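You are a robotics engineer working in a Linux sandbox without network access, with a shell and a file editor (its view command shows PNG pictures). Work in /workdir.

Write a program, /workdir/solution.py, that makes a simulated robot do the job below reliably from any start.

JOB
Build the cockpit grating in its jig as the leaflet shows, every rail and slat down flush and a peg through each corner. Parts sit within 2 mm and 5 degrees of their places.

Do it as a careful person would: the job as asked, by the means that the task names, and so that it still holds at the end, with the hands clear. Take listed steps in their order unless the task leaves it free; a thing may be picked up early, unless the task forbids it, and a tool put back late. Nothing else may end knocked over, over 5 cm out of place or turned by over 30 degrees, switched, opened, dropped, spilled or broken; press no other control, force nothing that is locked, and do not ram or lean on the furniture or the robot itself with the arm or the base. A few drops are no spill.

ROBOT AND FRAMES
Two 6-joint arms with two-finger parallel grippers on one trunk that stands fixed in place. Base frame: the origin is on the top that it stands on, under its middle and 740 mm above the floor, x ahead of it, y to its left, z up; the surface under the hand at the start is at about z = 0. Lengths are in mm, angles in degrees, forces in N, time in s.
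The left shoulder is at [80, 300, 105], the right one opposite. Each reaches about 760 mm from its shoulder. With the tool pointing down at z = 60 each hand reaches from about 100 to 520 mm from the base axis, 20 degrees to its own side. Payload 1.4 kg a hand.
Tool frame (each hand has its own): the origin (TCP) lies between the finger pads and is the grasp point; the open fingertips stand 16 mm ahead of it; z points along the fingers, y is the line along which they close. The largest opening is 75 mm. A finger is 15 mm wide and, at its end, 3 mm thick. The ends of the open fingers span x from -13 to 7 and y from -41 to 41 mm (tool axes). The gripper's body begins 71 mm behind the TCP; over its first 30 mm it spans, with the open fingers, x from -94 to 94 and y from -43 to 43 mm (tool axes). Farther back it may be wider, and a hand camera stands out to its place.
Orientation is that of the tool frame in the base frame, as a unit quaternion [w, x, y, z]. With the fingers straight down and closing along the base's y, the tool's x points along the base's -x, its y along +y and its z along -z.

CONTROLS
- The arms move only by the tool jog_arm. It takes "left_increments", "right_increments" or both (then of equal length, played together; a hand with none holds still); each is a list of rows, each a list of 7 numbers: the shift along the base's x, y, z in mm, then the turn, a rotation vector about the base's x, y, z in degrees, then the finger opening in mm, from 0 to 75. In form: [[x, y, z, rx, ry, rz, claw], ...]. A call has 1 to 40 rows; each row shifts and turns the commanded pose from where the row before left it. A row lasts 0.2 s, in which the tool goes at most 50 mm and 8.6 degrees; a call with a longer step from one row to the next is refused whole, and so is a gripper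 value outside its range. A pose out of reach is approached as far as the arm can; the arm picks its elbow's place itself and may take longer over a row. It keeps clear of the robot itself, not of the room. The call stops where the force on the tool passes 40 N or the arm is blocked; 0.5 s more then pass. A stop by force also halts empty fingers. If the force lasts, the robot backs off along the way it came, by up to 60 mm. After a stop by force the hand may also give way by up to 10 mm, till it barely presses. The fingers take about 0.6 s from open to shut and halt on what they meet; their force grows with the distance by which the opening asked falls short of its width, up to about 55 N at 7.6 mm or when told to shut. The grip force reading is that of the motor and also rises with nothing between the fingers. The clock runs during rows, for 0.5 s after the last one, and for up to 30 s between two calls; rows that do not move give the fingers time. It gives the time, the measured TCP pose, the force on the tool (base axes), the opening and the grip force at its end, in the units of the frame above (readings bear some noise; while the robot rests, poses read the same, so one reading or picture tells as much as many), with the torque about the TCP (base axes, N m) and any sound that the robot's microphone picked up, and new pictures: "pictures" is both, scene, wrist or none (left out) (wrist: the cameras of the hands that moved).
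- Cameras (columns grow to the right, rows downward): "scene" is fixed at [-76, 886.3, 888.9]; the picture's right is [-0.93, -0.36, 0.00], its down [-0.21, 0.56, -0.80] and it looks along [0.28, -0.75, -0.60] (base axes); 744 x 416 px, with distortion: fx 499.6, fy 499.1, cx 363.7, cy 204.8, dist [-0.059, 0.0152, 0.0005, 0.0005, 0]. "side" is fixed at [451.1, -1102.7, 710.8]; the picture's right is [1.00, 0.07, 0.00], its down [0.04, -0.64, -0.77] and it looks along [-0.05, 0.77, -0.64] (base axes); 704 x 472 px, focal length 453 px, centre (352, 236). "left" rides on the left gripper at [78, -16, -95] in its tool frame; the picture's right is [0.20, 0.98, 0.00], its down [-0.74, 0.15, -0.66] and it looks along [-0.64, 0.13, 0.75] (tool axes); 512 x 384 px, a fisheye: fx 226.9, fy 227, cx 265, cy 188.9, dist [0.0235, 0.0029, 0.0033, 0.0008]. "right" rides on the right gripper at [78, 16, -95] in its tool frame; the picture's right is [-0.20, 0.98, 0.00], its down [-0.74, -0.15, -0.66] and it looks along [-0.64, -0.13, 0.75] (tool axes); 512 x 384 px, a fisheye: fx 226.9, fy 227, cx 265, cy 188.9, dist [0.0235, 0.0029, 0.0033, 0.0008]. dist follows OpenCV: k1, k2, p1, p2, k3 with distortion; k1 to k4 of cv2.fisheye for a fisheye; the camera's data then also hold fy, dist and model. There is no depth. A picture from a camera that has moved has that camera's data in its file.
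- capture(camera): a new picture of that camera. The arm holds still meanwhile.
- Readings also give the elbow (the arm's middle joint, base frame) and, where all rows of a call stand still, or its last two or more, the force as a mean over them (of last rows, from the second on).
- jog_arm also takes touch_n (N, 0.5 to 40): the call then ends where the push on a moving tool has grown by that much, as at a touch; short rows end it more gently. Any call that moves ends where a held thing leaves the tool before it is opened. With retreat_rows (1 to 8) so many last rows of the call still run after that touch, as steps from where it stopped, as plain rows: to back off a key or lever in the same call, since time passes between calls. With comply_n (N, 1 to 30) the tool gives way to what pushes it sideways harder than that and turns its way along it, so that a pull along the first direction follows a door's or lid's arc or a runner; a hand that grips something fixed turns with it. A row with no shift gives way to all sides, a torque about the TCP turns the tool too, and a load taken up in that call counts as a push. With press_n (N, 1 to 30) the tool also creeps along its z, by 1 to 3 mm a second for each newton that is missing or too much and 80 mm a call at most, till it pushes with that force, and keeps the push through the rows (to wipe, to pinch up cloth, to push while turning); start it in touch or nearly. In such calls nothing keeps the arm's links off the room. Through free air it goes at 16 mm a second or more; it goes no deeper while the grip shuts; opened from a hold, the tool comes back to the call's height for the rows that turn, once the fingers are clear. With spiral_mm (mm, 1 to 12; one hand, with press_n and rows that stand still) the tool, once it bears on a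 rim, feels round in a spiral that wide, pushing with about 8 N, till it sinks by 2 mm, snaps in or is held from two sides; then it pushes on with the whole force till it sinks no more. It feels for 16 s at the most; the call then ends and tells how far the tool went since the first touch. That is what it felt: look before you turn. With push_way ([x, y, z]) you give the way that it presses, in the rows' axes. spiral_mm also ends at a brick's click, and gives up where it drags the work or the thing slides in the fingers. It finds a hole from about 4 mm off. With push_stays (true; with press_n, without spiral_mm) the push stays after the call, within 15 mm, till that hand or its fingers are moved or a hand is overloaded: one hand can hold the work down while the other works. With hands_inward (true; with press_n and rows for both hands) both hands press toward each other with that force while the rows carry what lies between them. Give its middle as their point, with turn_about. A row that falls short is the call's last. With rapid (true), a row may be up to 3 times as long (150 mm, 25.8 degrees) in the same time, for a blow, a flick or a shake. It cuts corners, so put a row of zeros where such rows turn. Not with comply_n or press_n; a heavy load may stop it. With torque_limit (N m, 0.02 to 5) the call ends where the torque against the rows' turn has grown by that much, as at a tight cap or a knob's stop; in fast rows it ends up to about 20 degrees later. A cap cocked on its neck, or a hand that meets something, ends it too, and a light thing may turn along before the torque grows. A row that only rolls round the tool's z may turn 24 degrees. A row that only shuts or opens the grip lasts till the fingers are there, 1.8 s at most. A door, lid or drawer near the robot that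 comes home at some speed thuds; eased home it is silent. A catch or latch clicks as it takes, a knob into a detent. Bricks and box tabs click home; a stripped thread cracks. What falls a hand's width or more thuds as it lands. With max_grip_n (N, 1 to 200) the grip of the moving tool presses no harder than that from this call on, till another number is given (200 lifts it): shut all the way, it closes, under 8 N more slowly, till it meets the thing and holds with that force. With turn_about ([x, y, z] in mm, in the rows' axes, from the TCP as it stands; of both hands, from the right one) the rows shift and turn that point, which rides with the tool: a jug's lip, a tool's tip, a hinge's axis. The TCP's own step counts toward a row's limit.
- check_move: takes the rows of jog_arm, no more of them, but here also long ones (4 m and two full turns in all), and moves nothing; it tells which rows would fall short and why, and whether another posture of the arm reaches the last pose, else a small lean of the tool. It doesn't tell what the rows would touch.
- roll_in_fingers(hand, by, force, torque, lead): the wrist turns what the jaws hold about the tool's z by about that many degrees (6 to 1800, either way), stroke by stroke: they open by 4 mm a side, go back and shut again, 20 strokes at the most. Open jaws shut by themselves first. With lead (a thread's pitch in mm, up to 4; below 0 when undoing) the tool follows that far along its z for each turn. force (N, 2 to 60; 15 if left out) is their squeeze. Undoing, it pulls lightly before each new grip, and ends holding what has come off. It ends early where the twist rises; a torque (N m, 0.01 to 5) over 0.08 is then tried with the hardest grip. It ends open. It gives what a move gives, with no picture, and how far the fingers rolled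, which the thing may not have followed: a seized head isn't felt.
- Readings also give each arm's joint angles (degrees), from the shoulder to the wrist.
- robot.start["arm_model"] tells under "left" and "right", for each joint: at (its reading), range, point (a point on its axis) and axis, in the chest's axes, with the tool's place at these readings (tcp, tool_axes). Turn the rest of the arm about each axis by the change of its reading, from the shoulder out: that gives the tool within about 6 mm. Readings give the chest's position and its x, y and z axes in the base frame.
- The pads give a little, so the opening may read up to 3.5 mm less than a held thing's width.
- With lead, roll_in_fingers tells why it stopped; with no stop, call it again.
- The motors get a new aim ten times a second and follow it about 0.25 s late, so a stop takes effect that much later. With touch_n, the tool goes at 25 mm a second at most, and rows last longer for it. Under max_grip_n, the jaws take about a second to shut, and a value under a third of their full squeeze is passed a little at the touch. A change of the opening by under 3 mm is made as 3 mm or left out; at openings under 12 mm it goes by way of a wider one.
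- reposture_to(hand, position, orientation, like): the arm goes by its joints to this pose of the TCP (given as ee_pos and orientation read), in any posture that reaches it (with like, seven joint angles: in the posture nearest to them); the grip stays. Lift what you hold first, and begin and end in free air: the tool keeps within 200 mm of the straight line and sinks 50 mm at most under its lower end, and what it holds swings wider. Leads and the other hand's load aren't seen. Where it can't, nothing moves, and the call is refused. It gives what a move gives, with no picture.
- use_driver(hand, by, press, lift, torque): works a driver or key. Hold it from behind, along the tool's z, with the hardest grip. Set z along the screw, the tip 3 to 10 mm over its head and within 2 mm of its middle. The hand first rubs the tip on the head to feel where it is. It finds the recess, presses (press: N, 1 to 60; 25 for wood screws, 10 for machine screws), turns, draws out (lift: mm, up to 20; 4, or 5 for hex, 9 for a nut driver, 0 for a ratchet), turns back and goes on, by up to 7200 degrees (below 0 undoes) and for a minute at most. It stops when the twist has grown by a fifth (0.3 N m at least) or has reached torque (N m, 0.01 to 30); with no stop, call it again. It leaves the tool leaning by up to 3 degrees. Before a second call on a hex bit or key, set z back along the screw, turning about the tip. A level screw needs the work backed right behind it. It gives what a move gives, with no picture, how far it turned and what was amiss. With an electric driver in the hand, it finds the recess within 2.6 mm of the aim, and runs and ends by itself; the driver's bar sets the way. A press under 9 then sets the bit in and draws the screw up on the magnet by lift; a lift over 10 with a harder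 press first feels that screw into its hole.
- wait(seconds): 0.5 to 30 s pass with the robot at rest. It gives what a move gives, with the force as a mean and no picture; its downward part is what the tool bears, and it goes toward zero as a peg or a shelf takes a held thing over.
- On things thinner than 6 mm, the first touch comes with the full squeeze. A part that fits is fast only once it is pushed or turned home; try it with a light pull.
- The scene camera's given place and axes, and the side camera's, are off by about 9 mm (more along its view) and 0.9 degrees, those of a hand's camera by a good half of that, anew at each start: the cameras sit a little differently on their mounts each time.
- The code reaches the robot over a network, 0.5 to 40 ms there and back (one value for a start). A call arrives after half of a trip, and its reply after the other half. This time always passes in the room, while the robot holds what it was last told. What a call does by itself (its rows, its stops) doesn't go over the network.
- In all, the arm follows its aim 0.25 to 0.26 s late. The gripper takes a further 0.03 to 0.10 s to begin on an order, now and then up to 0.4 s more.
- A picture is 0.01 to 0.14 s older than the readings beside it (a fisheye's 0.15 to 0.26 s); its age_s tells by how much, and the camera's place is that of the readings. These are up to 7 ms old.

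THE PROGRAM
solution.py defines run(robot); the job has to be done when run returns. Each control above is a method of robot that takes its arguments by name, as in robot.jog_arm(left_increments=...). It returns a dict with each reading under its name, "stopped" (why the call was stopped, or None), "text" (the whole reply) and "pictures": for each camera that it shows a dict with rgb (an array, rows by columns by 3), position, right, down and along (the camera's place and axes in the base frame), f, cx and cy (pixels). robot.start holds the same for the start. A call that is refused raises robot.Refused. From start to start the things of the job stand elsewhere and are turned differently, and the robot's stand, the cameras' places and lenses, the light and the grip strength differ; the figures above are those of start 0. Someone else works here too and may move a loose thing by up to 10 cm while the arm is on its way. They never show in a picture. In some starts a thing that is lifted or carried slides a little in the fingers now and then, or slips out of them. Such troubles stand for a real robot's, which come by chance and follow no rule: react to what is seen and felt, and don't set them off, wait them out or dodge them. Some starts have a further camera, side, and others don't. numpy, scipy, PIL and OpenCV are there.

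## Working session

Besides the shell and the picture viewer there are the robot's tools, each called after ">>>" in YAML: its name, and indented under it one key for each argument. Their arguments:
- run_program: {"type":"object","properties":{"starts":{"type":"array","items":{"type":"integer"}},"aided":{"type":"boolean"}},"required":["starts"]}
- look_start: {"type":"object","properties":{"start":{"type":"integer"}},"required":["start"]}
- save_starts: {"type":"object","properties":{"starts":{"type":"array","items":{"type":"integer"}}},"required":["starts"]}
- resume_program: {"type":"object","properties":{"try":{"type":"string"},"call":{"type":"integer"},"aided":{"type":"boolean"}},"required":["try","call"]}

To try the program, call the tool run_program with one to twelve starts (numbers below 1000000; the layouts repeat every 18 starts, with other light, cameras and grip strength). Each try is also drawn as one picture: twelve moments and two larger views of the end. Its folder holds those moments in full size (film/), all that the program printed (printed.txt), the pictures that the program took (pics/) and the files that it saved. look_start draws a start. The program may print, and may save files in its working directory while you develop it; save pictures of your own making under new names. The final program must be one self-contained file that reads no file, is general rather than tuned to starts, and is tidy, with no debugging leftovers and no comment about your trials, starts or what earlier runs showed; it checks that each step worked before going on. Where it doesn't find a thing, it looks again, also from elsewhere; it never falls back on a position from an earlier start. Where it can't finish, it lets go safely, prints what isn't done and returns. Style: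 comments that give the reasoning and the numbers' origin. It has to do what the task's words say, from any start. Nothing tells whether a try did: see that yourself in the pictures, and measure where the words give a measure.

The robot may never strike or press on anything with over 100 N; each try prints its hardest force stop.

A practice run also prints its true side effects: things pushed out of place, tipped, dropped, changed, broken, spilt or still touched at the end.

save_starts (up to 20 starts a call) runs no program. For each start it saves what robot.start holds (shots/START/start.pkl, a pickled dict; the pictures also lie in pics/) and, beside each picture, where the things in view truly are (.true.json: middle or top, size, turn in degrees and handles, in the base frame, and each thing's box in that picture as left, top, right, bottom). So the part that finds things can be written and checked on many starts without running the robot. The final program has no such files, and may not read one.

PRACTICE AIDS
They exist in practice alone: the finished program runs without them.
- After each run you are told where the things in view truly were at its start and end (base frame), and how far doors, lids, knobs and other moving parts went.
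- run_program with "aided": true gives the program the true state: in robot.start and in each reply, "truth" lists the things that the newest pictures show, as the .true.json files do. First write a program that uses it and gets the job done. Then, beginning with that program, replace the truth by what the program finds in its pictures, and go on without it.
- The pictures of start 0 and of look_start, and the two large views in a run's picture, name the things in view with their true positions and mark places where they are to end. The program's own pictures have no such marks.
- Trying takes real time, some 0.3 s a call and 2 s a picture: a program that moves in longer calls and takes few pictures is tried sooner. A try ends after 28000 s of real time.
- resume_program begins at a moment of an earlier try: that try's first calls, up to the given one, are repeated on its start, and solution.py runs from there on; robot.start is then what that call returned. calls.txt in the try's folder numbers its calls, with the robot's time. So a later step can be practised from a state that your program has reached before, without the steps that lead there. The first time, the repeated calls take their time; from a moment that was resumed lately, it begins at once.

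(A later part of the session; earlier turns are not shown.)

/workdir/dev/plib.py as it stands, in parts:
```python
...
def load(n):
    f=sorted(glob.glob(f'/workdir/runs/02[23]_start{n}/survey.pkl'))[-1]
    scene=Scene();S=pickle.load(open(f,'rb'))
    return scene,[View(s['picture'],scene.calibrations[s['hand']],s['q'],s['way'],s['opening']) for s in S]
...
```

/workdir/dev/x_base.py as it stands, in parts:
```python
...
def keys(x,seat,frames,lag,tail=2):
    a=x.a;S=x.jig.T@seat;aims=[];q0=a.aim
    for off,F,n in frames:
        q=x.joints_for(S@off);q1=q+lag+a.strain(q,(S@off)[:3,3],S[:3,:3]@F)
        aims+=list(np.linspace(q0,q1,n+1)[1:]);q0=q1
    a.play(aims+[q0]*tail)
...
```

>>> run_program:
  starts: [82,83,84,85,86,87,88,89,90,94,96,97]
  aided: false

```text
start 82: the program ran to its end; ended at 1206 s after 639 calls; force stops 0; side effects: none; picture: runs/041_start82/film.png
truly, at the start (base frame, mm): long rail middle [417.0, 353.0, 10.0], turned -178.0 degrees; long rail middle [266.0, 441.0, 10.0], turned 172.0 degrees; short rail middle [146.0, 59.0, 10.0], turned -97.0 degrees; short rail middle [250.0, -11.0, 10.0], turned 110.0 degrees; corner peg middle [559.0, -316.0, 17.0], turned -140.0 degrees; corner peg middle [580.0, -249.0, 17.0], turned 72.0 degrees; corner peg middle [409.0, -52.0, 17.0], turned -93.0 degrees; corner peg middle [403.0, -268.0, 17.0], turned 69.0 degrees; long bearer middle [389.0, 514.0, 10.0], turned 2.0 degrees; long bearer middle [400.0, 571.0, 10.0], turned 6.0 degrees; long bearer middle [483.0, 714.0, 10.0], turned -47.0 degrees; cross slat middle [354.0, -39.0, 10.0], turned -75.0 degrees; cross slat middle [688.0, -106.0, 10.0], turned 126.0 degrees; cross slat middle [462.0, -24.0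, 10.0], turned -96.0 degrees; cross slat middle [528.0, -39.0, 10.0], turned -91.0 degrees; cross slat middle [565.0, -45.0, 10.0], turned -90.0 degrees
truly, at the end (base frame, mm): long rail middle [395.0, 120.0, 22.0], turned 0.0 degrees; long rail middle [395.0, 301.0, 22.0], turned 180.0 degrees; short rail middle [263.0, 210.0, 22.0], turned -90.0 degrees; short rail middle [528.0, 210.0, 22.0], turned 90.0 degrees; corner peg middle [528.0, 120.0, 29.0], turned -70.0 degrees; corner peg middle [263.0, 300.0, 29.0], turned -158.0 degrees; corner peg middle [263.0, 120.0, 29.0], turned -68.0 degrees; corner peg middle [527.0, 300.0, 29.0], turned 158.0 degrees; long bearer middle [395.0, 252.0, 22.0], turned 0.0 degrees; long bearer middle [395.0, 210.0, 22.0], turned 0.0 degrees; long bearer middle [395.0, 168.0, 22.0], turned -180.0 degrees; cross slat middle [480.0, 211.0, 22.0], turned 90.0 degrees; cross slat middle [353.0, 210.0, 22.0], turned -90.0 degrees; cross slat middle [438.0, 210.0, 22.0], turned -90.0 degrees; cross slat middle [312.0, 210.0, 22.0], turned -90.0 degrees; cross slat middle [396.0, 211.0, 22.0], turned 90.0 degrees
Setback: there is less room for the hand than it seemed
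Setback: the fingers were held up
Setback: the cross slat slipped out
The grating is built.

start 83: the program ran to its end; ended at 1034 s after 555 calls; force stops 0; side effects: none; picture: runs/041_start83/film.png
truly, at the start (base frame, mm): long rail middle [385.0, -45.0, 10.0], turned 2.0 degrees; long rail middle [360.0, 45.0, 10.0], turned 5.0 degrees; short rail middle [223.0, -469.0, 10.0], turned -89.0 degrees; short rail middle [294.0, -487.0, 10.0], turned 93.0 degrees; corner peg middle [216.0, -309.0, 17.0], turned -54.0 degrees; corner peg middle [369.0, -318.0, 17.0], turned -58.0 degrees; corner peg middle [410.0, -649.0, 17.0], turned 58.0 degrees; corner peg middle [616.0, -646.0, 17.0], turned -30.0 degrees; long bearer middle [398.0, 106.0, 10.0], turned 1.0 degrees; long bearer middle [307.0, 158.0, 10.0], turned -4.0 degrees; long bearer middle [283.0, 221.0, 10.0], turned 5.0 degrees; cross slat middle [364.0, -443.0, 10.0], turned -97.0 degrees; cross slat middle [418.0, -455.0, 10.0], turned -94.0 degrees; cross slat middle [465.0, -428.0, 10.0], turned -91.0 degrees; cross slat middle [528.0, -442.0, 10.0], turned -98.0 degrees; cross slat middle [707.0, -467.0, 10.0], turned 79.0 degrees
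truly, at the end (base frame, mm): long rail middle [395.0, -100.0, 22.0], turned -180.0 degrees; long rail middle [395.0, -281.0, 22.0], turned 0.0 degrees; short rail middle [263.0, -190.0, 22.0], turned -90.0 degrees; short rail middle [528.0, -190.0, 22.0], turned 90.0 degrees; corner peg middle [263.0, -100.0, 29.0], turned -10.0 degrees; corner peg middle [264.0, -280.0, 29.0], turned -44.0 degrees; corner peg middle [528.0, -280.0, 29.0], turned 102.0 degrees; corner peg middle [527.0, -100.0, 29.0], turned 16.0 degrees; long bearer middle [395.0, -148.0, 22.0], turned 0.0 degrees; long bearer middle [395.0, -190.0, 22.0], turned 0.0 degrees; long bearer middle [395.0, -232.0, 22.0], turned 0.0 degrees; cross slat middle [396.0, -190.0, 22.0], turned 90.0 degrees; cross slat middle [438.0, -190.0, 22.0], turned 90.0 degrees; cross slat middle [480.0, -190.0, 22.0], turned -90.0 degrees; cross slat middle [312.0, -190.0, 22.0], turned 90.0 degrees; cross slat middle [353.0, -191.0, 22.0], turned 90.0 degrees
Setback: something has been moved
Setback: something has been moved
The grating is built.

start 84: the program ran to its end; ended at 876 s after 487 calls; force stops 0; side effects: none; picture: runs/041_start84/film.png
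truly, at the start (base frame, mm): long rail middle [357.0, -25.0, 10.0], turned 173.0 degrees; long rail middle [395.0, 44.0, 10.0], turned 0.0 degrees; short rail middle [139.0, -524.0, 10.0], turned -160.0 degrees; short rail middle [313.0, -459.0, 10.0], turned 90.0 degrees; corner peg middle [374.0, -328.0, 17.0], turned -37.0 degrees; corner peg middle [238.0, -384.0, 17.0], turned 79.0 degrees; corner peg middle [667.0, -527.0, 17.0], turned 132.0 degrees; corner peg middle [417.0, -383.0, 17.0], turned 118.0 degrees; long bearer middle [413.0, 115.0, 10.0], turned -4.0 degrees; long bearer middle [270.0, 315.0, 10.0], turned -25.0 degrees; long bearer middle [357.0, 204.0, 10.0], turned 0.0 degrees; cross slat middle [368.0, -441.0, 10.0], turned -94.0 degrees; cross slat middle [467.0, -388.0, 11.0], turned 81.0 degrees; cross slat middle [538.0, -693.0, 10.0], turned -180.0 degrees; cross slat middle [515.0, -445.0, 10.0], turned -90.0 degrees; cross slat middle [587.0, -465.0, 10.0], turned -78.0 degrees
truly, at the end (base frame, mm): long rail middle [396.0, -100.0, 22.0], turned -180.0 degrees; long rail middle [396.0, -281.0, 22.0], turned 0.0 degrees; short rail middle [263.0, -190.0, 22.0], turned -90.0 degrees; short rail middle [528.0, -190.0, 22.0], turned 90.0 degrees; corner peg middle [263.0, -100.0, 29.0], turned 23.0 degrees; corner peg middle [263.0, -280.0, 29.0], turned 98.0 degrees; corner peg middle [527.0, -100.0, 29.0], turned 129.0 degrees; corner peg middle [528.0, -280.0, 29.0], turned 136.0 degrees; long bearer middle [396.0, -190.0, 22.0], turned 0.0 degrees; long bearer middle [396.0, -232.0, 22.0], turned -180.0 degrees; long bearer middle [396.0, -148.0, 22.0], turned 0.0 degrees; cross slat middle [438.0, -190.0, 22.0], turned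 -90.0 degrees; cross slat middle [396.0, -190.0, 22.0], turned 90.0 degrees; cross slat middle [312.0, -191.0, 22.0], turned -90.0 degrees; cross slat middle [480.0, -190.0, 22.0], turned 90.0 degrees; cross slat middle [354.0, -190.0, 22.0], turned 90.0 degrees
The grating is built.

start 85: the program ran to its end; ended at 941 s after 540 calls; force stops 0; side effects: none; picture: runs/041_start85/film.png
truly, at the start (base frame, mm): long rail middle [361.0, -59.0, 10.0], turned -179.0 degrees; long rail middle [383.0, 7.0, 10.0], turned 0.0 degrees; short rail middle [91.0, -533.0, 10.0], turned 10.0 degrees; short rail middle [275.0, -532.0, 10.0], turned 63.0 degrees; corner peg middle [611.0, -561.0, 17.0], turned 89.0 degrees; corner peg middle [266.0, -728.0, 17.0], turned -18.0 degrees; corner peg middle [535.0, -368.0, 17.0], turned -64.0 degrees; corner peg middle [363.0, -384.0, 17.0], turned 19.0 degrees; long bearer middle [426.0, 56.0, 10.0], turned -2.0 degrees; long bearer middle [441.0, 129.0, 10.0], turned 1.0 degrees; long bearer middle [345.0, 207.0, 10.0], turned -161.0 degrees; cross slat middle [589.0, -782.0, 10.0], turned -43.0 degrees; cross slat middle [411.0, -494.0, 10.0], turned -95.0 degrees; cross slat middle [468.0, -508.0, 10.0], turned -96.0 degrees; cross slat middle [516.0, -479.0, 10.0], turned -91.0 degrees; cross slat middle [565.0, -495.0, 10.0], turned -90.0 degrees
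truly, at the end (base frame, mm): long rail middle [394.0, -150.0, 22.0], turned 180.0 degrees; long rail middle [394.0, -331.0, 22.0], turned 0.0 degrees; short rail middle [262.0, -240.0, 22.0], turned -90.0 degrees; short rail middle [527.0, -241.0, 22.0], turned 90.0 degrees; corner peg middle [526.0, -150.0, 29.0], turned 132.0 degrees; corner peg middle [262.0, -150.0, 29.0], turned 78.0 degrees; corner peg middle [527.0, -331.0, 29.0], turned -70.0 degrees; corner peg middle [263.0, -331.0, 29.0], turned 32.0 degrees; long bearer middle [394.0, -198.0, 22.0], turned 0.0 degrees; long bearer middle [394.0, -240.0, 22.0], turned 0.0 degrees; long bearer middle [394.0, -282.0, 22.0], turned -180.0 degrees; cross slat middle [310.0, -241.0, 22.0], turned 90.0 degrees; cross slat middle [436.0, -241.0, 22.0], turned -90.0 degrees; cross slat middle [394.0, -241.0, 22.0], turned 90.0 degrees; cross slat middle [352.0, -241.0, 22.0], turned -90.0 degrees; cross slat middle [478.0, -240.0, 22.0], turned 90.0 degrees
Setback: something has been moved
Setback: the fingers were held up
The grating is built.

start 86: the program ran to its end; ended at 906 s after 512 calls; force stops 0; side effects: none; picture: runs/041_start86/film.png
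truly, at the start (base frame, mm): long rail middle [392.0, -20.0, 10.0], turned -174.0 degrees; long rail middle [402.0, 56.0, 10.0], turned 180.0 degrees; short rail middle [244.0, -429.0, 10.0], turned -92.0 degrees; short rail middle [324.0, -426.0, 10.0], turned 85.0 degrees; corner peg middle [611.0, -582.0, 17.0], turned -22.0 degrees; corner peg middle [235.0, -575.0, 17.0], turned 88.0 degrees; corner peg middle [569.0, -419.0, 17.0], turned 104.0 degrees; corner peg middle [443.0, -530.0, 17.0], turned 32.0 degrees; long bearer middle [374.0, 134.0, 10.0], turned 4.0 degrees; long bearer middle [395.0, 338.0, 10.0], turned 169.0 degrees; long bearer middle [429.0, 220.0, 10.0], turned -1.0 degrees; cross slat middle [150.0, -370.0, 10.0], turned 79.0 degrees; cross slat middle [395.0, -455.0, 10.0], turned -96.0 degrees; cross slat middle [384.0, -699.0, 10.0], turned -5.0 degrees; cross slat middle [504.0, -401.0, 10.0], turned 90.0 degrees; cross slat middle [685.0, -505.0, 10.0], turned -169.0 degrees
truly, at the end (base frame, mm): long rail middle [396.0, -281.0, 22.0], turned 0.0 degrees; long rail middle [395.0, -100.0, 22.0], turned -180.0 degrees; short rail middle [263.0, -190.0, 22.0], turned -90.0 degrees; short rail middle [528.0, -190.0, 22.0], turned 90.0 degrees; corner peg middle [528.0, -280.0, 29.0], turned 20.0 degrees; corner peg middle [263.0, -100.0, 29.0], turned -163.0 degrees; corner peg middle [527.0, -100.0, 29.0], turned 139.0 degrees; corner peg middle [263.0, -280.0, 29.0], turned 72.0 degrees; long bearer middle [395.0, -190.0, 22.0], turned 0.0 degrees; long bearer middle [396.0, -232.0, 22.0], turned 0.0 degrees; long bearer middle [395.0, -148.0, 22.0], turned 0.0 degrees; cross slat middle [354.0, -190.0, 22.0], turned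 -90.0 degrees; cross slat middle [438.0, -190.0, 22.0], turned -90.0 degrees; cross slat middle [396.0, -190.0, 22.0], turned 90.0 degrees; cross slat middle [480.0, -190.0, 22.0], turned -90.0 degrees; cross slat middle [312.0, -191.0, 22.0], turned -90.0 degrees
The grating is built.

start 87: the program ran to its end; ended at 933 s after 514 calls; force stops 0; side effects: none; picture: runs/041_start87/film.png
truly, at the start (base frame, mm): long rail middle [380.0, 75.0, 10.0], turned 175.0 degrees; long rail middle [354.0, 158.0, 10.0], turned -1.0 degrees; short rail middle [247.0, -352.0, 10.0], turned -90.0 degrees; short rail middle [307.0, -371.0, 10.0], turned 92.0 degrees; corner peg middle [695.0, -340.0, 17.0], turned -149.0 degrees; corner peg middle [527.0, -534.0, 17.0], turned 171.0 degrees; corner peg middle [663.0, -410.0, 17.0], turned -38.0 degrees; corner peg middle [518.0, -219.0, 17.0], turned 105.0 degrees; long bearer middle [358.0, 209.0, 10.0], turned 0.0 degrees; long bearer middle [368.0, 265.0, 10.0], turned -8.0 degrees; long bearer middle [524.0, 367.0, 10.0], turned 9.0 degrees; cross slat middle [175.0, -286.0, 10.0], turned 108.0 degrees; cross slat middle [388.0, -309.0, 10.0], turned 98.0 degrees; cross slat middle [438.0, -344.0, 10.0], turned -89.0 degrees; cross slat middle [487.0, -357.0, 10.0], turned 89.0 degrees; cross slat middle [568.0, -358.0, 10.0], turned -99.0 degrees
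truly, at the end (base frame, mm): long rail middle [394.0, 1.0, 22.0], turned 180.0 degrees; long rail middle [394.0, -181.0, 22.0], turned 0.0 degrees; short rail middle [527.0, -90.0, 22.0], turned 90.0 degrees; short rail middle [262.0, -90.0, 22.0], turned -90.0 degrees; corner peg middle [526.0, 0.0, 29.0], turned -13.0 degrees; corner peg middle [527.0, -180.0, 29.0], turned -129.0 degrees; corner peg middle [263.0, -180.0, 29.0], turned -2.0 degrees; corner peg middle [263.0, 0.0, 29.0], turned 142.0 degrees; long bearer middle [394.0, -90.0, 22.0], turned 0.0 degrees; long bearer middle [394.0, -132.0, 22.0], turned 0.0 degrees; long bearer middle [394.0, -48.0, 22.0], turned 0.0 degrees; cross slat middle [310.0, -89.0, 22.0], turned -90.0 degrees; cross slat middle [352.0, -90.0, 22.0], turned -90.0 degrees; cross slat middle [394.0, -90.0, 22.0], turned -90.0 degrees; cross slat middle [436.0, -90.0, 22.0], turned 90.0 degrees; cross slat middle [478.0, -91.0, 22.0], turned -90.0 degrees
The grating is built.

start 88: the program ran to its end; ended at 1182 s after 611 calls; force stops 0; side effects: none; picture: runs/041_start88/film.png
truly, at the start (base frame, mm): long rail middle [361.0, -26.0, 10.0], turned -175.0 degrees; long rail middle [394.0, 48.0, 10.0], turned 0.0 degrees; short rail middle [254.0, -457.0, 10.0], turned -89.0 degrees; short rail middle [338.0, -458.0, 10.0], turned 87.0 degrees; corner peg middle [587.0, -472.0, 17.0], turned 38.0 degrees; corner peg middle [335.0, -643.0, 17.0], turned 96.0 degrees; corner peg middle [518.0, -338.0, 17.0], turned -32.0 degrees; corner peg middle [458.0, -533.0, 17.0], turned -171.0 degrees; long bearer middle [417.0, 99.0, 10.0], turned 0.0 degrees; long bearer middle [416.0,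 173.0, 10.0], turned 17.0 degrees; long bearer middle [488.0, 301.0, 10.0], turned 167.0 degrees; cross slat middle [464.0, -707.0, 10.0], turned -34.0 degrees; cross slat middle [177.0, -371.0, 10.0], turned 99.0 degrees; cross slat middle [431.0, -423.0, 10.0], turned 59.0 degrees; cross slat middle [530.0, -462.0, 10.0], turned 89.0 degrees; cross slat middle [662.0, -527.0, 10.0], turned -117.0 degrees
truly, at the end (base frame, mm): long rail middle [395.0, -100.0, 22.0], turned -180.0 degrees; long rail middle [395.0, -281.0, 22.0], turned 0.0 degrees; short rail middle [263.0, -190.0, 22.0], turned -90.0 degrees; short rail middle [528.0, -190.0, 22.0], turned 90.0 degrees; corner peg middle [527.0, -100.0, 29.0], turned 73.0 degrees; corner peg middle [263.0, -280.0, 29.0], turned 177.0 degrees; corner peg middle [263.0, -100.0, 29.0], turned 22.0 degrees; corner peg middle [527.0, -280.0, 29.0], turned -126.0 degrees; long bearer middle [395.0, -149.0, 22.0], turned 0.0 degrees; long bearer middle [395.0, -191.0, 22.0], turned 0.0 degrees; long bearer middle [395.0, -233.0, 22.0], turned 0.0 degrees; cross slat middle [311.0, -190.0, 22.0], turned 90.0 degrees; cross slat middle [353.0, -190.0, 22.0], turned -90.0 degrees; cross slat middle [479.0, -190.0, 22.0], turned 90.0 degrees; cross slat middle [437.0, -190.0, 22.0], turned -90.0 degrees; cross slat middle [395.0, -191.0, 22.0], turned -90.0 degrees
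Setback: the long rail slipped out
Setback: the long bearer slipped out
Setback: the long bearer slipped out
Setback: the part doesn't go in
The grating is built.

start 89: the program ran to its end; ended at 1275 s after 695 calls; force stops 0; side effects: none; picture: runs/041_start89/film.png
truly, at the start (base frame, mm): long rail middle [383.0, -29.0, 10.0], turned 175.0 degrees; long rail middle [399.0, 53.0, 10.0], turned -1.0 degrees; short rail middle [119.0, -512.0, 10.0], turned -20.0 degrees; short rail middle [290.0, -422.0, 10.0], turned 94.0 degrees; corner peg middle [313.0, -680.0, 17.0], turned -60.0 degrees; corner peg middle [652.0, -518.0, 17.0], turned -87.0 degrees; corner peg middle [355.0, -733.0, 17.0], turned 83.0 degrees; corner peg middle [349.0, -532.0, 17.0], turned 114.0 degrees; long bearer middle [273.0, 116.0, 10.0], turned 1.0 degrees; long bearer middle [395.0, 153.0, 10.0], turned 0.0 degrees; long bearer middle [321.0, 235.0, 10.0], turned -8.0 degrees; cross slat middle [399.0, -400.0, 10.0], turned -95.0 degrees; cross slat middle [434.0, -642.0, 10.0], turned -4.0 degrees; cross slat middle [456.0, -446.0, 10.0], turned -82.0 degrees; cross slat middle [613.0, -648.0, 10.0], turned 98.0 degrees; cross slat middle [655.0, -430.0, 10.0], turned -18.0 degrees
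truly, at the end (base frame, mm): long rail middle [394.0, -100.0, 22.0], turned 180.0 degrees; long rail middle [394.0, -281.0, 22.0], turned 0.0 degrees; short rail middle [527.0, -190.0, 22.0], turned 90.0 degrees; short rail middle [262.0, -190.0, 22.0], turned -90.0 degrees; corner peg middle [263.0, -280.0, 29.0], turned -3.0 degrees; corner peg middle [527.0, -100.0, 29.0], turned 8.0 degrees; corner peg middle [527.0, -280.0, 29.0], turned 145.0 degrees; corner peg middle [263.0, -100.0, 29.0], turned -172.0 degrees; long bearer middle [394.0, -148.0, 22.0], turned 0.0 degrees; long bearer middle [394.0, -232.0, 22.0], turned 0.0 degrees; long bearer middle [394.0, -190.0, 22.0], turned 0.0 degrees; cross slat middle [395.0, -190.0, 22.0], turned 90.0 degrees; cross slat middle [479.0, -190.0, 22.0], turned 90.0 degrees; cross slat middle [437.0, -191.0, 22.0], turned 90.0 degrees; cross slat middle [311.0, -190.0, 22.0], turned -90.0 degrees; cross slat middle [353.0, -190.0, 22.0], turned 90.0 degrees
Setback: something has been moved
Setback: the part doesn't go in
The grating is built.

start 90: the program ran to its end; ended at 1105 s after 595 calls; force stops 0; side effects: none; picture: runs/041_start90/film.png
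truly, at the start (base frame, mm): long rail middle [365.0, -28.0, 10.0], turned -177.0 degrees; long rail middle [399.0, 43.0, 10.0], turned -4.0 degrees; short rail middle [165.0, -489.0, 10.0], turned -41.0 degrees; short rail middle [312.0, -486.0, 10.0], turned -94.0 degrees; corner peg middle [218.0, -277.0, 17.0], turned -162.0 degrees; corner peg middle [394.0, -623.0, 17.0], turned 140.0 degrees; corner peg middle [243.0, -615.0, 17.0], turned 78.0 degrees; corner peg middle [552.0, -656.0, 17.0], turned -15.0 degrees; long bearer middle [495.0, 136.0, 10.0], turned 7.0 degrees; long bearer middle [483.0, 202.0, 10.0], turned 3.0 degrees; long bearer middle [319.0, 312.0, 10.0], turned -177.0 degrees; cross slat middle [753.0, -488.0, 10.0], turned 78.0 degrees; cross slat middle [440.0, -700.0, 10.0], turned 20.0 degrees; cross slat middle [450.0, -422.0, 10.0], turned -81.0 degrees; cross slat middle [529.0, -407.0, 10.0], turned 91.0 degrees; cross slat middle [386.0, -466.0, 10.0], turned 81.0 degrees
truly, at the end (base frame, mm): long rail middle [395.0, -100.0, 22.0], turned -180.0 degrees; long rail middle [396.0, -281.0, 22.0], turned 0.0 degrees; short rail middle [263.0, -190.0, 22.0], turned -90.0 degrees; short rail middle [528.0, -190.0, 22.0], turned 90.0 degrees; corner peg middle [263.0, -280.0, 29.0], turned -174.0 degrees; corner peg middle [528.0, -280.0, 29.0], turned -179.0 degrees; corner peg middle [263.0, -100.0, 29.0], turned 169.0 degrees; corner peg middle [527.0, -100.0, 29.0], turned 19.0 degrees; long bearer middle [395.0, -190.0, 22.0], turned 0.0 degrees; long bearer middle [395.0, -148.0, 22.0], turned 0.0 degrees; long bearer middle [395.0, -232.0, 22.0], turned -180.0 degrees; cross slat middle [311.0, -191.0, 22.0], turned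 -90.0 degrees; cross slat middle [354.0, -190.0, 22.0], turned -90.0 degrees; cross slat middle [480.0, -190.0, 22.0], turned 90.0 degrees; cross slat middle [396.0, -190.0, 22.0], turned 90.0 degrees; cross slat middle [438.0, -190.0, 22.0], turned -90.0 degrees
Setback: something has been moved
Setback: the part doesn't go in
The grating is built.

start 94: the program ran to its end; ended at 1172 s after 601 calls; force stops 0; side effects: none; picture: runs/041_start94/film.png
truly, at the start (base frame, mm): long rail middle [253.0, -33.0, 10.0], turned 10.0 degrees; long rail middle [406.0, 44.0, 10.0], turned 1.0 degrees; short rail middle [282.0, -467.0, 10.0], turned -88.0 degrees; short rail middle [161.0, -522.0, 10.0], turned -120.0 degrees; corner peg middle [561.0, -656.0, 17.0], turned 150.0 degrees; corner peg middle [510.0, -319.0, 17.0], turned -160.0 degrees; corner peg middle [353.0, -587.0, 17.0], turned 117.0 degrees; corner peg middle [680.0, -433.0, 17.0], turned -111.0 degrees; long bearer middle [330.0, 239.0, 10.0], turned -158.0 degrees; long bearer middle [395.0, 153.0, 10.0], turned 0.0 degrees; long bearer middle [537.0, 94.0, 10.0], turned -180.0 degrees; cross slat middle [335.0, -469.0, 10.0], turned -89.0 degrees; cross slat middle [457.0, -419.0, 10.0], turned -99.0 degrees; cross slat middle [305.0, -703.0, 10.0], turned 72.0 degrees; cross slat middle [513.0, -451.0, 10.0], turned -88.0 degrees; cross slat middle [569.0, -463.0, 10.0], turned 96.0 degrees
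truly, at the end (base frame, mm): long rail middle [394.0, -280.0, 22.0], turned 0.0 degrees; long rail middle [394.0, -99.0, 22.0], turned 180.0 degrees; short rail middle [262.0, -190.0, 22.0], turned -90.0 degrees; short rail middle [527.0, -189.0, 22.0], turned 90.0 degrees; corner peg middle [527.0, -100.0, 29.0], turned -149.0 degrees; corner peg middle [526.0, -280.0, 29.0], turned -144.0 degrees; corner peg middle [263.0, -280.0, 29.0], turned 162.0 degrees; corner peg middle [263.0, -100.0, 29.0], turned -15.0 degrees; long bearer middle [394.0, -231.0, 22.0], turned -180.0 degrees; long bearer middle [394.0, -189.0, 22.0], turned 0.0 degrees; long bearer middle [394.0, -147.0, 22.0], turned -180.0 degrees; cross slat middle [478.0, -190.0, 22.0], turned -90.0 degrees; cross slat middle [394.0, -189.0, 22.0], turned 90.0 degrees; cross slat middle [436.0, -190.0, 22.0], turned -90.0 degrees; cross slat middle [310.0, -190.0, 22.0], turned 90.0 degrees; cross slat middle [352.0, -189.0, 22.0], turned 90.0 degrees
Setback: the long rail slipped out
Setback: the part doesn't go in
Setback: the cross slat slipped out
Setback: the grip missed
The grating is built.

start 96: the program ran to its end; ended at 1063 s after 581 calls; force stops 0; side effects: none; picture: runs/041_start96/film.png
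truly, at the start (base frame, mm): long rail middle [424.0, -153.0, 10.0], turned -180.0 degrees; long rail middle [297.0, -41.0, 10.0], turned -8.0 degrees; short rail middle [99.0, -448.0, 10.0], turned -177.0 degrees; short rail middle [281.0, -531.0, 10.0], turned 71.0 degrees; corner peg middle [633.0, -537.0, 17.0], turned -172.0 degrees; corner peg middle [443.0, -453.0, 17.0], turned -159.0 degrees; corner peg middle [71.0, -507.0, 17.0], turned 132.0 degrees; corner peg middle [373.0, -773.0, 17.0], turned -40.0 degrees; long bearer middle [368.0, 51.0, 10.0], turned -176.0 degrees; long bearer middle [438.0, 230.0, 10.0], turned -163.0 degrees; long bearer middle [394.0, 109.0, 10.0], turned 6.0 degrees; cross slat middle [387.0, -562.0, 10.0], turned -92.0 degrees; cross slat middle [490.0, -822.0, 10.0], turned -162.0 degrees; cross slat middle [488.0, -496.0, 11.0], turned 92.0 degrees; cross slat middle [693.0, -687.0, 10.0], turned 93.0 degrees; cross slat middle [548.0, -510.0, 10.0], turned -93.0 degrees
truly, at the end (base frame, mm): long rail middle [395.0, -200.0, 22.0], turned -180.0 degrees; long rail middle [396.0, -381.0, 22.0], turned 0.0 degrees; short rail middle [263.0, -290.0, 22.0], turned -90.0 degrees; short rail middle [528.0, -290.0, 22.0], turned 90.0 degrees; corner peg middle [527.0, -200.0, 29.0], turned -102.0 degrees; corner peg middle [263.0, -200.0, 29.0], turned -104.0 degrees; corner peg middle [264.0, -380.0, 29.0], turned -165.0 degrees; corner peg middle [528.0, -380.0, 29.0], turned -13.0 degrees; long bearer middle [395.0, -248.0, 22.0], turned -180.0 degrees; long bearer middle [396.0, -332.0, 22.0], turned -180.0 degrees; long bearer middle [395.0, -290.0, 22.0], turned 0.0 degrees; cross slat middle [480.0, -289.0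, 22.0], turned 90.0 degrees; cross slat middle [396.0, -290.0, 22.0], turned -90.0 degrees; cross slat middle [354.0, -290.0, 22.0], turned -90.0 degrees; cross slat middle [311.0, -291.0, 22.0], turned -90.0 degrees; cross slat middle [438.0, -290.0, 22.0], turned 90.0 degrees
Setback: something has been moved
The grating is built.

start 97: the program ran to its end; ended at 931 s after 509 calls; force stops 0; side effects: none; picture: runs/041_start97/film.png
truly, at the start (base frame, mm): long rail middle [352.0, -32.0, 10.0], turned -174.0 degrees; long rail middle [392.0, 50.0, 10.0], turned 1.0 degrees; short rail middle [190.0, -424.0, 10.0], turned -89.0 degrees; short rail middle [311.0, -460.0, 10.0], turned -96.0 degrees; corner peg middle [119.0, -407.0, 17.0], turned -29.0 degrees; corner peg middle [746.0, -411.0, 17.0], turned 30.0 degrees; corner peg middle [608.0, -607.0, 17.0], turned -40.0 degrees; corner peg middle [571.0, -373.0, 17.0], turned 115.0 degrees; long bearer middle [401.0, 104.0, 10.0], turned 1.0 degrees; long bearer middle [395.0, 153.0, 10.0], turned 0.0 degrees; long bearer middle [591.0, 258.0, 10.0], turned 109.0 degrees; cross slat middle [386.0, -429.0, 10.0], turned -88.0 degrees; cross slat middle [439.0, -560.0, 10.0], turned -4.0 degrees; cross slat middle [442.0, -434.0, 10.0], turned 89.0 degrees; cross slat middle [501.0, -438.0, 10.0], turned -80.0 degrees; cross slat middle [381.0, -648.0, 10.0], turned -26.0 degrees
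truly, at the end (base frame, mm): long rail middle [395.0, -100.0, 22.0], turned -180.0 degrees; long rail middle [396.0, -281.0, 22.0], turned 0.0 degrees; short rail middle [528.0, -190.0, 22.0], turned 90.0 degrees; short rail middle [263.0, -191.0, 22.0], turned -90.0 degrees; corner peg middle [263.0, -281.0, 29.0], turned 34.0 degrees; corner peg middle [527.0, -280.0, 29.0], turned 33.0 degrees; corner peg middle [263.0, -100.0, 29.0], turned 24.0 degrees; corner peg middle [527.0, -100.0, 29.0], turned 138.0 degrees; long bearer middle [395.0, -149.0, 22.0], turned 0.0 degrees; long bearer middle [395.0, -191.0, 22.0], turned 0.0 degrees; long bearer middle [396.0, -233.0, 22.0], turned 0.0 degrees; cross slat middle [396.0, -191.0, 22.0], turned 90.0 degrees; cross slat middle [312.0, -191.0, 22.0], turned 90.0 degrees; cross slat middle [438.0, -190.0, 22.0], turned -90.0 degrees; cross slat middle [480.0, -191.0, 22.0], turned 90.0 degrees; cross slat middle [354.0, -191.0, 22.0], turned 90.0 degrees
Setback: something has been moved
The grating is built.
```

```bash
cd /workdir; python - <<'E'
import json,glob,pickle
f=glob.glob('shots/4/pics/*scene*.true.json')+glob.glob('shots/4/*.true.json')
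d=json.load(open(f[0])); print(type(d), d.keys() if isinstance(d,dict) else '')
L=d if isinstance(d,list) else d[list(d)[0]]
print(L[0]); print(set(k['name'] for k in L))
for k in L:
    if k['name'] not in('long rail','short rail','corner peg','long bearer','cross slat'): print(k)
E
ls runs/041_start94 | grep -v -E "^(o[0-9]|look_|state_)"; sed -n '/^SEATS/,/^$/p' solution.py; grep -n -B3 -A12 "JIG: Blocks\|JIG:" solution.py | sed -n 1,50p
```

```text
<class 'dict'> dict_keys(['time_s', 'things'])
calls.txt
film
film.png
moves.pkl
out.txt
pics
printed.txt
solution.py
SEATS = {LONG_RAIL: [seat(0, 90, 180), seat(0, -90)],
         SHORT_RAIL: [seat(-132, 0, -90), seat(132, 0, 90)],
         PEG: [seat(x, y) for x in (-132, 132) for y in (-90, 90)],
         BEARER: [seat(0, k * PITCH) for k in (-1, 0, 1)],
         SLAT: [seat(k * PITCH, 0, 90) for k in range(-2, 3)]}
# What it costs to pick a part up and set it down once more, in the units of `Room.rate`.
TRIP = 2.2
# The middle of the pads' ends lies this high on a peg's axis, so that they hold the 14 mm that stay above the rails.
PEG_GRIP = 28.5
# A part to fetch; the hand, and the part's turn, grip and width; the places where it may go, the cost of going on
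# from each, the numbers of the seats that lead the list; points to keep away from; and its lean when let go.
Trip = collections.namedtuple("Trip", "thing hand turn grip width places values seats shun lean", defaults=[(), np.eye(4)])
Destination = collections.namedtuple("Destination", "place gap seat")
Push = collections.namedtuple("Push", "thing hand tools end")

421-            jig.append((a * x0, a * x1, b * y0, b * y1, BOARD_TOP, STOP_TOP, RED))
422-    # Both kinds of rail have their pockets on their +y side.
423-    return {
424:        JIG: Blocks(jig, screws=[(a * 42, b * 63, 3.55, BOARD_TOP, BOARD_TOP) for a, b in corners]),
425-        LONG_RAIL: Blocks([(-148, 148, -16, 16, 0, 10, TEAK), (-115.75, 115.75, -16, 3.8, 10, 20, TEAK)]
426-                          + [(a, b, 3.8, 16, 10, 20, TEAK) for a, b in teeth(115.75, 5)],
427-                          bores=[(x, 0, 6.0, 0, 10) for x in (-132, 132)]),
428-        SHORT_RAIL: Blocks([(-73.8, 73.8, -16, 16, 0, 10, TEAK), (-106, 106, -16, 3.8, 10, 20, TEAK)]
429-                           + [(a, b, 3.8, 16, 10, 20, TEAK) for a, b in teeth(106, 3)],
430-                           bores=[(x, 0, 6.0, 10, 20) for x in (-90, 90)]),
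431-        BEARER: Blocks([(-115.75, 115.75, -10, 10, 0, 10, TEAK)]
432-                       + [(a, b, -10, 10, 10, 20, TEAK) for a, b in teeth(128, 5)]),
433-        SLAT: Blocks([(-86, 86, -10, 10, 10, 20, TEAK)] + [(a, b, -10, 10, 0, 10, TEAK) for a, b in teeth(73.8, 3)]),
434-        PEG: Dowel(),
435-        RACK: Blocks([(-100, 100, -15, 15, 0, 20, PALE)], bores=[(x, 0, 6.5, 0, 20) for x in RACK_HOLES]),
436-        LEAFLET: Blocks([(0, 2, -210, 210, 0, 297, PAPER)]),
--
1606-    def __init__(self, scene, *without):
1607-        self.calibrations, self.leaflets, blocks = scene.calibrations, [], []
1608-        for thing in scene.things:
1609:            if thing.kind == JIG:
1610-                blocks += [apply(thing.T, box_corners(lo, hi)) for lo, hi in zip(thing.shape.los, thing.shape.his)]
1611-            elif thing.kind == LEAFLET:
1612-                self.leaflets.append(inverse(thing.T))
1613-            elif thing not in without:
1614-                blocks += self.bar_blocks(thing)
1615-        ring = Dowel.ring(np.arange(16) * np.pi / 8)
1616-        blocks.append(ring * 55 + [0, 0, TALL])                                 # the post between the arms
1617-        for base in ARM_BASE.values():
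1618-            blocks += [base * [1, 1, 0] + ring * 62 + [0, 0, TALL], base * [1, 1, 0] + box_corners([-35, -100, 0], [35, 100, 10])]
1619-        # Other benches with things on them adjoin this one, and a wall runs behind it.
1620-        wall = scene.bench[:, 0].max() + 25
1621-        blocks.append(box_corners([wall, Chart.LOW[1], 0], [*Chart.HIGH, TALL]))Traceback (most recent call last):
  File "<stdin>", line 5, in <module>
TypeError: 'float' object is not subscriptable
```

```bash
cd /workdir && python dev/s.py 041 | grep -E "start(82|88|89|90|94) "
```

```text
041_start82  S50 50:lr(254,440)lW+ 71:lr(405,351)lD 88:lr(139,699)l~W+ 109:sr(134,57)lW+ 131:sr(239,-11)lW+ 155:cp(398,-53)rW+ 176:cp(391,-269)rD 195:cp(279,-46)lW+ 216:cp(569,-250)rD 234:cp(159,154)lW+ 256:cp(547,-318)rD 274:cp(401,38)lW+ 296:lb(389,570)lW+ 319:lb(378,512)lW+ 341:SWING[349 lost lb(445,645)]I 356:lb(438,671)l[361 ! for the hand than it seemed] 361:lb(439,672)lD 384:lb(464,530)lW+ 406:cs(343,-40)lW+ 430:cs(451,-24)lW+ 452:cs(517,-39)rW+ 482:cs(554,-45)rD 505:cs(309,-5)lW+ 527:SWING[538 lost cs(657,-134)]I 545:cs(660,-115)l[559 !the fingers were held up] 559:cs(661,-116)l[!!575 stopped in row 6 (left hand): the held thing left the tool; the][575 !the cross slat slipped out][575 lost cs(664,-118)]I 582:cs(657,-110)lD 600:cs(190,-120)l~W+ 623:CHECK[629 rej cs(468,209)]P #639 t1205 END cpu 121 mem 385 open {} 
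041_start88  S50 50:lr(389,47)r[!!59 stopped in row 7 (right hand): the held thing left the tool; the][59 !the long rail slipped out][59 lost lr(391,49)]I 65:lr(355,-27)rW+ 87:lr(389,56)rW+ 109:sr(332,-458)rW+ 131:sr(247,-457)rW+ 152:cp(328,-643)rWppp+ 178:cp(451,-534)rW+ 201:cp(511,-338)rWp+ 223:cp(581,-473)rW+ 248:lb(413,98)r[!!258 stopped in row 5 (right hand): the held thing left the tool; th][258 !the long bearer slipped out][258 lost lb(415,99)]I 264:lb(412,100)rW+ 294:lb(412,173)rW+ 319:lb(484,301)l[!!328 stopped in row 8 (left hand): the held thing left the tool; the][328 !the long bearer slipped out][328 lost lb(486,301)]I 335:lb(481,323)lD[351 lost lb(551,206)]I 356:lb(548,202)lD 375:lb(154,-118)rW+ 397:cs(425,-423)rW+ 418:cs(171,-370)rW+ 444:cs(524,-462)rW+ 466:cs(457,-707)rWWW~+ 509:SWING[516 lost cs(625,-489)]I 523:cs(617,-494)rWWW[561 !the part doesn't go in]D~[569 lost cs(429,-461)]I 574:CHECK 582:cs(429,-460)rW+ 603:CHECK #611 t1182 END cpu 145 mem 368 open {} 
041_start89  S50 50:lr(384,-27)r[54 lost lr(384,-27)][54 !something has been moved]I 59:lr(414,-24)rW+ 80:lr(400,54)rW+ 106:sr(295,-420)rW+ 127:sr(125,-512)rW+ 152:cp(354,-530)rD 169:cp(320,-678)rWp+ 196:cp(382,-529)rWpp+ 222:cp(363,-732)rW+ 252:cp(657,-514)rD 273:cp(526,-472)rW+ 299:lb(274,117)rW+ 323:lb(396,155)rW+ 357:lb(321,237)lD 375:lb(251,124)rW+ 401:cs(404,-397)rW+ 424:cs(461,-443)rW+ 447:cs(441,-639)rW+ 474:cs(660,-426)rW~WW[520 !the part doesn't go in]D~[528 lost cs(349,-430)]I 532:CHECK 538:cs(349,-430)rW+ 560:cs(620,-644)r~D 582:cs(304,-605)rD 599:cs(273,-672)rW+ 623:CHECK[630 rej lr(398,-97)][630 rej cs(440,-186)]PP[651 rej cs(440,-186)]P[663 rej cs(441,-186)] 663:cs(441,-186)rW+ 688:CHECK #695 t1275 END cpu 140 mem 359 open {} 
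041_start90  S50 50:lr(358,-29)rW+ 72:lr(392,41)rW+ 95:sr(303,-486)rW+ 118:sr(156,-488)r~W+ 138:cp(210,-277)rWp+ 162:cp(233,-615)rWp+ 185:cp(384,-623)rW+ 208:cp(542,-657)rD 226:cp(342,-659)rW+ 251:lb(478,201)lW+ 276:lb(489,134)r~W+ 301:lb(315,312)lD 319:lb(296,77)rW+ 345:cs(442,-422)r[347 lost cs(521,-408)][347 !something has been moved]I 351:cs(442,-422)rW+ 375:cs(377,-466)rW+ 398:cs(501,-481)rWW+ 430:cs(430,-700)rD 454:cs(209,-717)rW+ 478:SWING[484 lost cs(686,-512)]I 491:SWING[498 lost cs(631,-513)]I 505:cs(636,-507)rWWW[547 !the part doesn't go in]D[555 lost cs(341,-449)]I 559:CHECK 565:cs(340,-450)rW+ 587:CHECK #595 t1104 END cpu 115 mem 360 open {} 
041_start94  S50 50:lr(245,-33)rW+ 70:lr(399,42)lD 88:lr(133,-78)r[!!97 stopped in row 6 (right hand): the held thing left the tool; the][97 !the long rail slipped out][97 lost lr(133,-78)]I 104:lr(132,-79)rW+ 125:sr(149,-520)r~W+ 145:sr(270,-466)rW+ 166:cp(499,-321)rW+ 186:cp(340,-587)rWp+ 208:cp(547,-658)rW+ 232:cp(669,-436)r~D 251:cp(364,-663)rWpp+ 277:lb(389,152)rW+ 306:lb(530,91)lW+ 332:lb(325,238)rW+ 364:cs(323,-468)rW+ 385:cs(291,-702)rW+ 409:cs(502,-453)rW+ 433:cs(445,-420)rWWW[473 !the part doesn't go in]D[481 lost cs(396,-451)]I 485:CHECK 493:cs(395,-451)rW+ 514:cs(557,-465)r[!!524 stopped in row 5 (right hand): the held thing left the tool; th][524 !the cross slat slipped out][524 lost cs(556,-466)]I 530:cs(572,-457)r[539 lost cs(575,-457)][539 !the grip missed]I 544:cs(585,-457)r~D[560 lost cs(523,298)]I 565:cs(520,293)lW+ 591:CHECK #601 t1172 END cpu 143 mem 364 open {} 
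```

```bash
cd /workdir && python - <<'E'
import json,glob,pickle
f=glob.glob('shots/4/pics/*scene*.true.json')+glob.glob('shots/4/*.true.json')
L=json.load(open(f[0]))['things']
print(L[0]); print(set(k['name'] for k in L))
for k in L:
    if k['name'] not in('long rail','short rail','corner peg','long bearer','cross slat'): print(k)
E
sed -n '/^#623/,$p' runs/041_start89/out.txt | grep -v "review cp\|review sr\|review lb" | cut -c1-200 | head -90
```

```text
{'name': 'long rail', 'centre': [253.0, -33.0, 10.0], 'size': [296.0, 32.0, 20.0], 'yaw': 10.0, 'tilt': 0, 'foot_top_z': [0.0, 20.0], 'box': [262, 226, 372, 285]}
{'short rail', 'cross slat', 'corner peg', 'long bearer', 'long rail'}
#623 t1105 CHECK
    look 625 drift 0.21 0.4  
    look 627 drift 0.14 0.6  ['cs(398,-187)0.39/35']
    look 630 drift 0.15 0.3  ['cp(531,-276)0.48/15']
      review lr(398,-97) [0.4 1.9] ['0.82/106', '0.76/97', '0.65/62']
   #630 t1127 REJECT lr(398,-97) [0.4 1.9] ['0.82/106', '0.76/97', '0.65/62'] 
      review lr(399,-277) [0.4 0.1] ['0.82/71', '0.62/62', '0.84/111']
      review cs(398,-187) [0.5 0.9] ['0.66/30', '0.39/35', '0.71/56']
      review cs(440,-186) [0.4 2.5] ['0.84/47', '0.68/49', '0.65/60']
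   #630 t1127 REJECT cs(440,-186) [0.4 2.5] ['0.84/47', '0.68/49', '0.65/60'] 
      review cs(482,-186) [0.4 1.8] ['0.82/61', '0.80/50', '0.72/52']
      review cs(357,-187) [0.8 0.7] ['0.82/68', '0.69/37', '0.74/46']
      review cs(314,-188) [0.3 0.7] ['0.74/71', '0.82/43', '0.69/51']
   #630 t1127 PRESS lr(398,-97)
    look 632 drift 0.18 0.9  ['l(664,-129)0.38/140', 'cp(529,-96)0.54/19']
    glide miss 1.4 
   #637 t1144 PRESS cs(440,-186)
    look 640 drift 0.23 0.7  ['l(664,-129)0.33/131', 'cp(531,-276)0.48/21']
    glide miss 2.5 [-0.5 -0.2 -2.5|0.0 -0.1 -0.0]
    look 648 drift 0.12 0.6  
    look 651 drift 0.08 0.4  ['cs(399,-187)0.52/23']
      review lr(397,-97) [0.4 1.4] ['0.82/64', '0.77/105']
      review cs(440,-186) [1.1 2.2] ['0.84/51', '0.62/40']
   #651 t1178 REJECT cs(440,-186) [1.1 2.2] ['0.84/51', '0.62/40'] 
   #651 t1178 PRESS cs(440,-186)
    look 653 drift 0.21 0.4  ['l(664,-129)0.31/116', 'cp(531,-276)0.41/22']
    glide miss 1.6 
    look 661 drift 0.10 0.3  
    look 663 drift 0.08 0.5  
      review cs(441,-186) [1.3 2.5] ['0.61/31', '0.59/42']
   #663 t1207 REJECT cs(441,-186) [1.3 2.5] ['0.61/31', '0.59/42'] 
#663 t1207 FETCH cs(441,-186) right tip [-21.5   0.   12.8] tilt 20 askew -3 spots 0 q [ 10.  26.   0. -29.  20.  81.]
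    look 665 drift 0.09 0.3  ['l(664,-129)0.27/86', 'cp(531,-276)0.53/24']
    look 667 drift 0.05 0.5  ['l(664,-129)0.14/71']
    glide miss 0.6 
    gripped 18.7
    look 673 drift 0.13 0.3 hold [0.8 0.5 -0.2|-0.4 0.6 -0.1] 0.39/58 ['l(664,-129)0.26/90', 'cp(531,-276)0.46/24', 'cs(441,-187)0.39/58']
#673 t1227 PUTIN cross slat 3 gap 5.5 q [ 10.  28.  -2. -27.  21.  81.]
    look 675 drift 0.13 0.2 hold [1.0 0.5 -0.3|-0.7 0.7 0.1] 0.39/60 ['l(664,-129)0.36/90', 'cp(531,-276)0.53/25', 'cs(442,-185)0.39/60']
   #675 t1230 WORK (1, -1)
    look 677 drift 0.08 0.3 hold [1.1 0.4 -0.6|-0.9 0.8 0.2] 0.43/61 ['l(664,-129)0.17/81', 'cs(444,-183)0.43/61']
      at [3.9 -5.4 32.2|-8.1 0.2 0.2]
    glide miss 1.7 
    ran 14 [-0.2 1.0 -2.0|0.6 0.2 0.2]
    look 684 drift 0.33 1.0 hold [1.1 0.5 -0.7|-0.8 0.8 0.2] 0.50/23 ['j(398,-187)0.52/104', 'l(664,-129)0.22/44', 'cp(531,-276)0.30/28', 'cs(482,-187)0.52/29', 'cs(314,-187)0.50/43', 'cs(440,-187)0.5
      END [-0.6 -0.1 -1.3|0.5 -0.0 -0.1] F [-3.7, 1.1, 3.7]
    look 688 drift 0.20 0.9  ['l(664,-129)0.22/78', 'cs(482,-187)0.53/37']
   #688 t1253 ACCEPT cs(440,-187) [ 1.  -0.3] ['0.79/53'] 
#688 t1253 CHECK
    look 690 drift 0.13 0.7  
    look 692 drift 0.18 0.7  ['cs(356,-187)0.52/34']
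    look 694 drift 0.05 0.8  ['sr(266,-188)0.53/79']
      review lr(397,-97) [0.5 0.6] ['0.82/103', '0.71/98', '0.82/116']
      review lr(399,-277) [ 0.7 -0.2] ['0.82/62', '0.59/73', '0.85/84']
      review cs(398,-187) [ 0.6 -1.1] ['0.70/29', '0.60/35', '0.74/31']
      review cs(482,-187) [ 0.4 -0.5] ['0.75/63', '0.65/36', '0.75/30']
      review cs(356,-187) [0.3 0. ] ['0.91/49', '0.52/34', '0.71/19']
      review cs(314,-187) [0.4 1.4] ['0.69/61', '0.55/39', '0.81/39']
      review cs(440,-187) [0.5 0.7] ['0.87/62', '0.84/55', '0.80/47']
#695 t1275 END cpu 140 mem 359 open {}
```

```bash
cd /workdir && cat > /tmp/tol.py <<'E'
import glob,pickle,numpy as np,re
for r in sorted(glob.glob('runs/039_start*'))[:3]:
    fs=sorted(glob.glob(r+'/look_*.pkl'),key=lambda f:int(re.findall(r'(\d+)\.pkl',f)[0]))
    t=pickle.load(open(fs[-1],'rb'))['truth']
    print(r,[ (k['name'][0]+k['name'].split()[1][0],k['centre'],k['foot_top_z']) for k in t][:16])
E
python /tmp/tol.py; ls start0/pics; python dev/up.py 2>&1 | tail -3; head -12 dev/up.py
```

```text
runs/039_start10 [('lr', [394.0, 120.0, 22.0], [12.0, 32.0]), ('lr', [394.0, 301.0, 22.0], [12.0, 32.0]), ('sr', [262.0, 210.0, 22.0], [12.0, 32.0]), ('sr', [527.0, 211.0, 22.0], [12.0, 32.0]), ('cp', [527.0, 301.0, 29.0], [12.0, 46.0]), ('cp', [262.0, 300.0, 29.0], [12.0, 46.0]), ('cp', [527.0, 121.0, 29.0], [12.0, 46.0]), ('cp', [262.0, 120.0, 29.0], [12.0, 46.0]), ('lb', [394.0, 169.0, 22.0], [12.0, 32.0]), ('lb', [394.0, 253.0, 22.0], [12.0, 32.0]), ('lb', [394.0, 211.0, 22.0], [12.0, 32.0]), ('cs', [352.0, 210.0, 22.0], [12.0, 32.0]), ('cs', [394.0, 211.0, 22.0], [12.0, 32.0]), ('cs', [436.0, 211.0, 22.0], [12.0, 32.0]), ('cs', [310.0, 210.0, 22.0], [12.0, 32.0]), ('cs', [478.0, 211.0, 22.0], [12.0, 32.0])]
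runs/039_start14 [('lr', [396.0, -280.0, 22.0], [12.0, 32.0]), ('lr', [395.0, -99.0, 22.0], [12.0, 32.0]), ('sr', [528.0, -190.0, 22.0], [12.0, 32.0]), ('sr', [263.0, -190.0, 22.0], [12.0, 32.0]), ('cp', [527.0, -280.0, 29.0], [12.0, 46.0]), ('cp', [263.0, -280.0, 29.0], [12.0, 46.0]), ('cp', [528.0, -100.0, 29.0], [12.0, 46.0]), ('cp', [263.0, -100.0, 29.0], [12.0, 46.0]), ('lb', [396.0, -190.0, 22.0], [12.0, 32.0]), ('lb', [396.0, -232.0, 22.0], [12.0, 32.0]), ('lb', [396.0, -148.0, 22.0], [12.0, 32.0]), ('cs', [438.0, -190.0, 22.0], [12.0, 32.0]), ('cs', [480.0, -190.0, 22.0], [12.0, 32.0]), ('cs', [353.0, -189.0, 22.0], [12.0, 32.0]), ('cs', [312.0, -190.0, 22.0], [12.0, 32.0]), ('cs', [396.0, -190.0, 22.0], [12.0, 32.0])]
runs/039_start15 [('lr', [396.0, 1.0, 22.0], [12.0, 32.0]), ('lr', [396.0, -180.0, 22.0], [12.0, 32.0]), ('sr', [263.0, -90.0, 22.0], [12.0, 32.0]), ('sr', [528.0, -90.0, 22.0], [12.0, 32.0]), ('cp', [527.0, 0.0, 29.0], [12.0, 46.0]), ('cp', [528.0, -180.0, 29.0], [12.0, 46.0]), ('cp', [263.0, -180.0, 29.0], [12.0, 46.0]), ('cp', [264.0, 0.0, 29.0], [12.0, 46.0]), ('lb', [395.0, -89.0, 22.0], [12.0, 32.0]), ('lb', [395.0, -131.0, 22.0], [12.0, 32.0]), ('lb', [396.0, -47.0, 22.0], [12.0, 32.0]), ('cs', [396.0, -89.0, 22.0], [12.0, 32.0]), ('cs', [354.0, -90.0, 22.0], [12.0, 32.0]), ('cs', [438.0, -90.0, 22.0], [12.0, 32.0]), ('cs', [480.0, -90.0, 22.0], [12.0, 32.0]), ('cs', [312.0, -89.0, 22.0], [12.0, 32.0])]
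000_left.json
000_left.png
000_right.json
000_right.png
000_scene.json
000_scene.png
000_side.json
000_side.png
    up(a[1],a[2],[int(x) for x in a[4:8]] if len(a)>4 else None,float(a[3]))
       ~^^^
IndexError: list index out of range
import sys,cv2
def up(src,dst,box=None,s=2):
    im=cv2.imread(src)
    if box: im=im[box[1]:box[3],box[0]:box[2]]
    cv2.imwrite(dst,cv2.resize(im,None,fx=s,fy=s,interpolation=cv2.INTER_CUBIC))
if __name__=='__main__':
    a=sys.argv
    up(a[1],a[2],[int(x) for x in a[4:8]] if len(a)>4 else None,float(a[3]))
```

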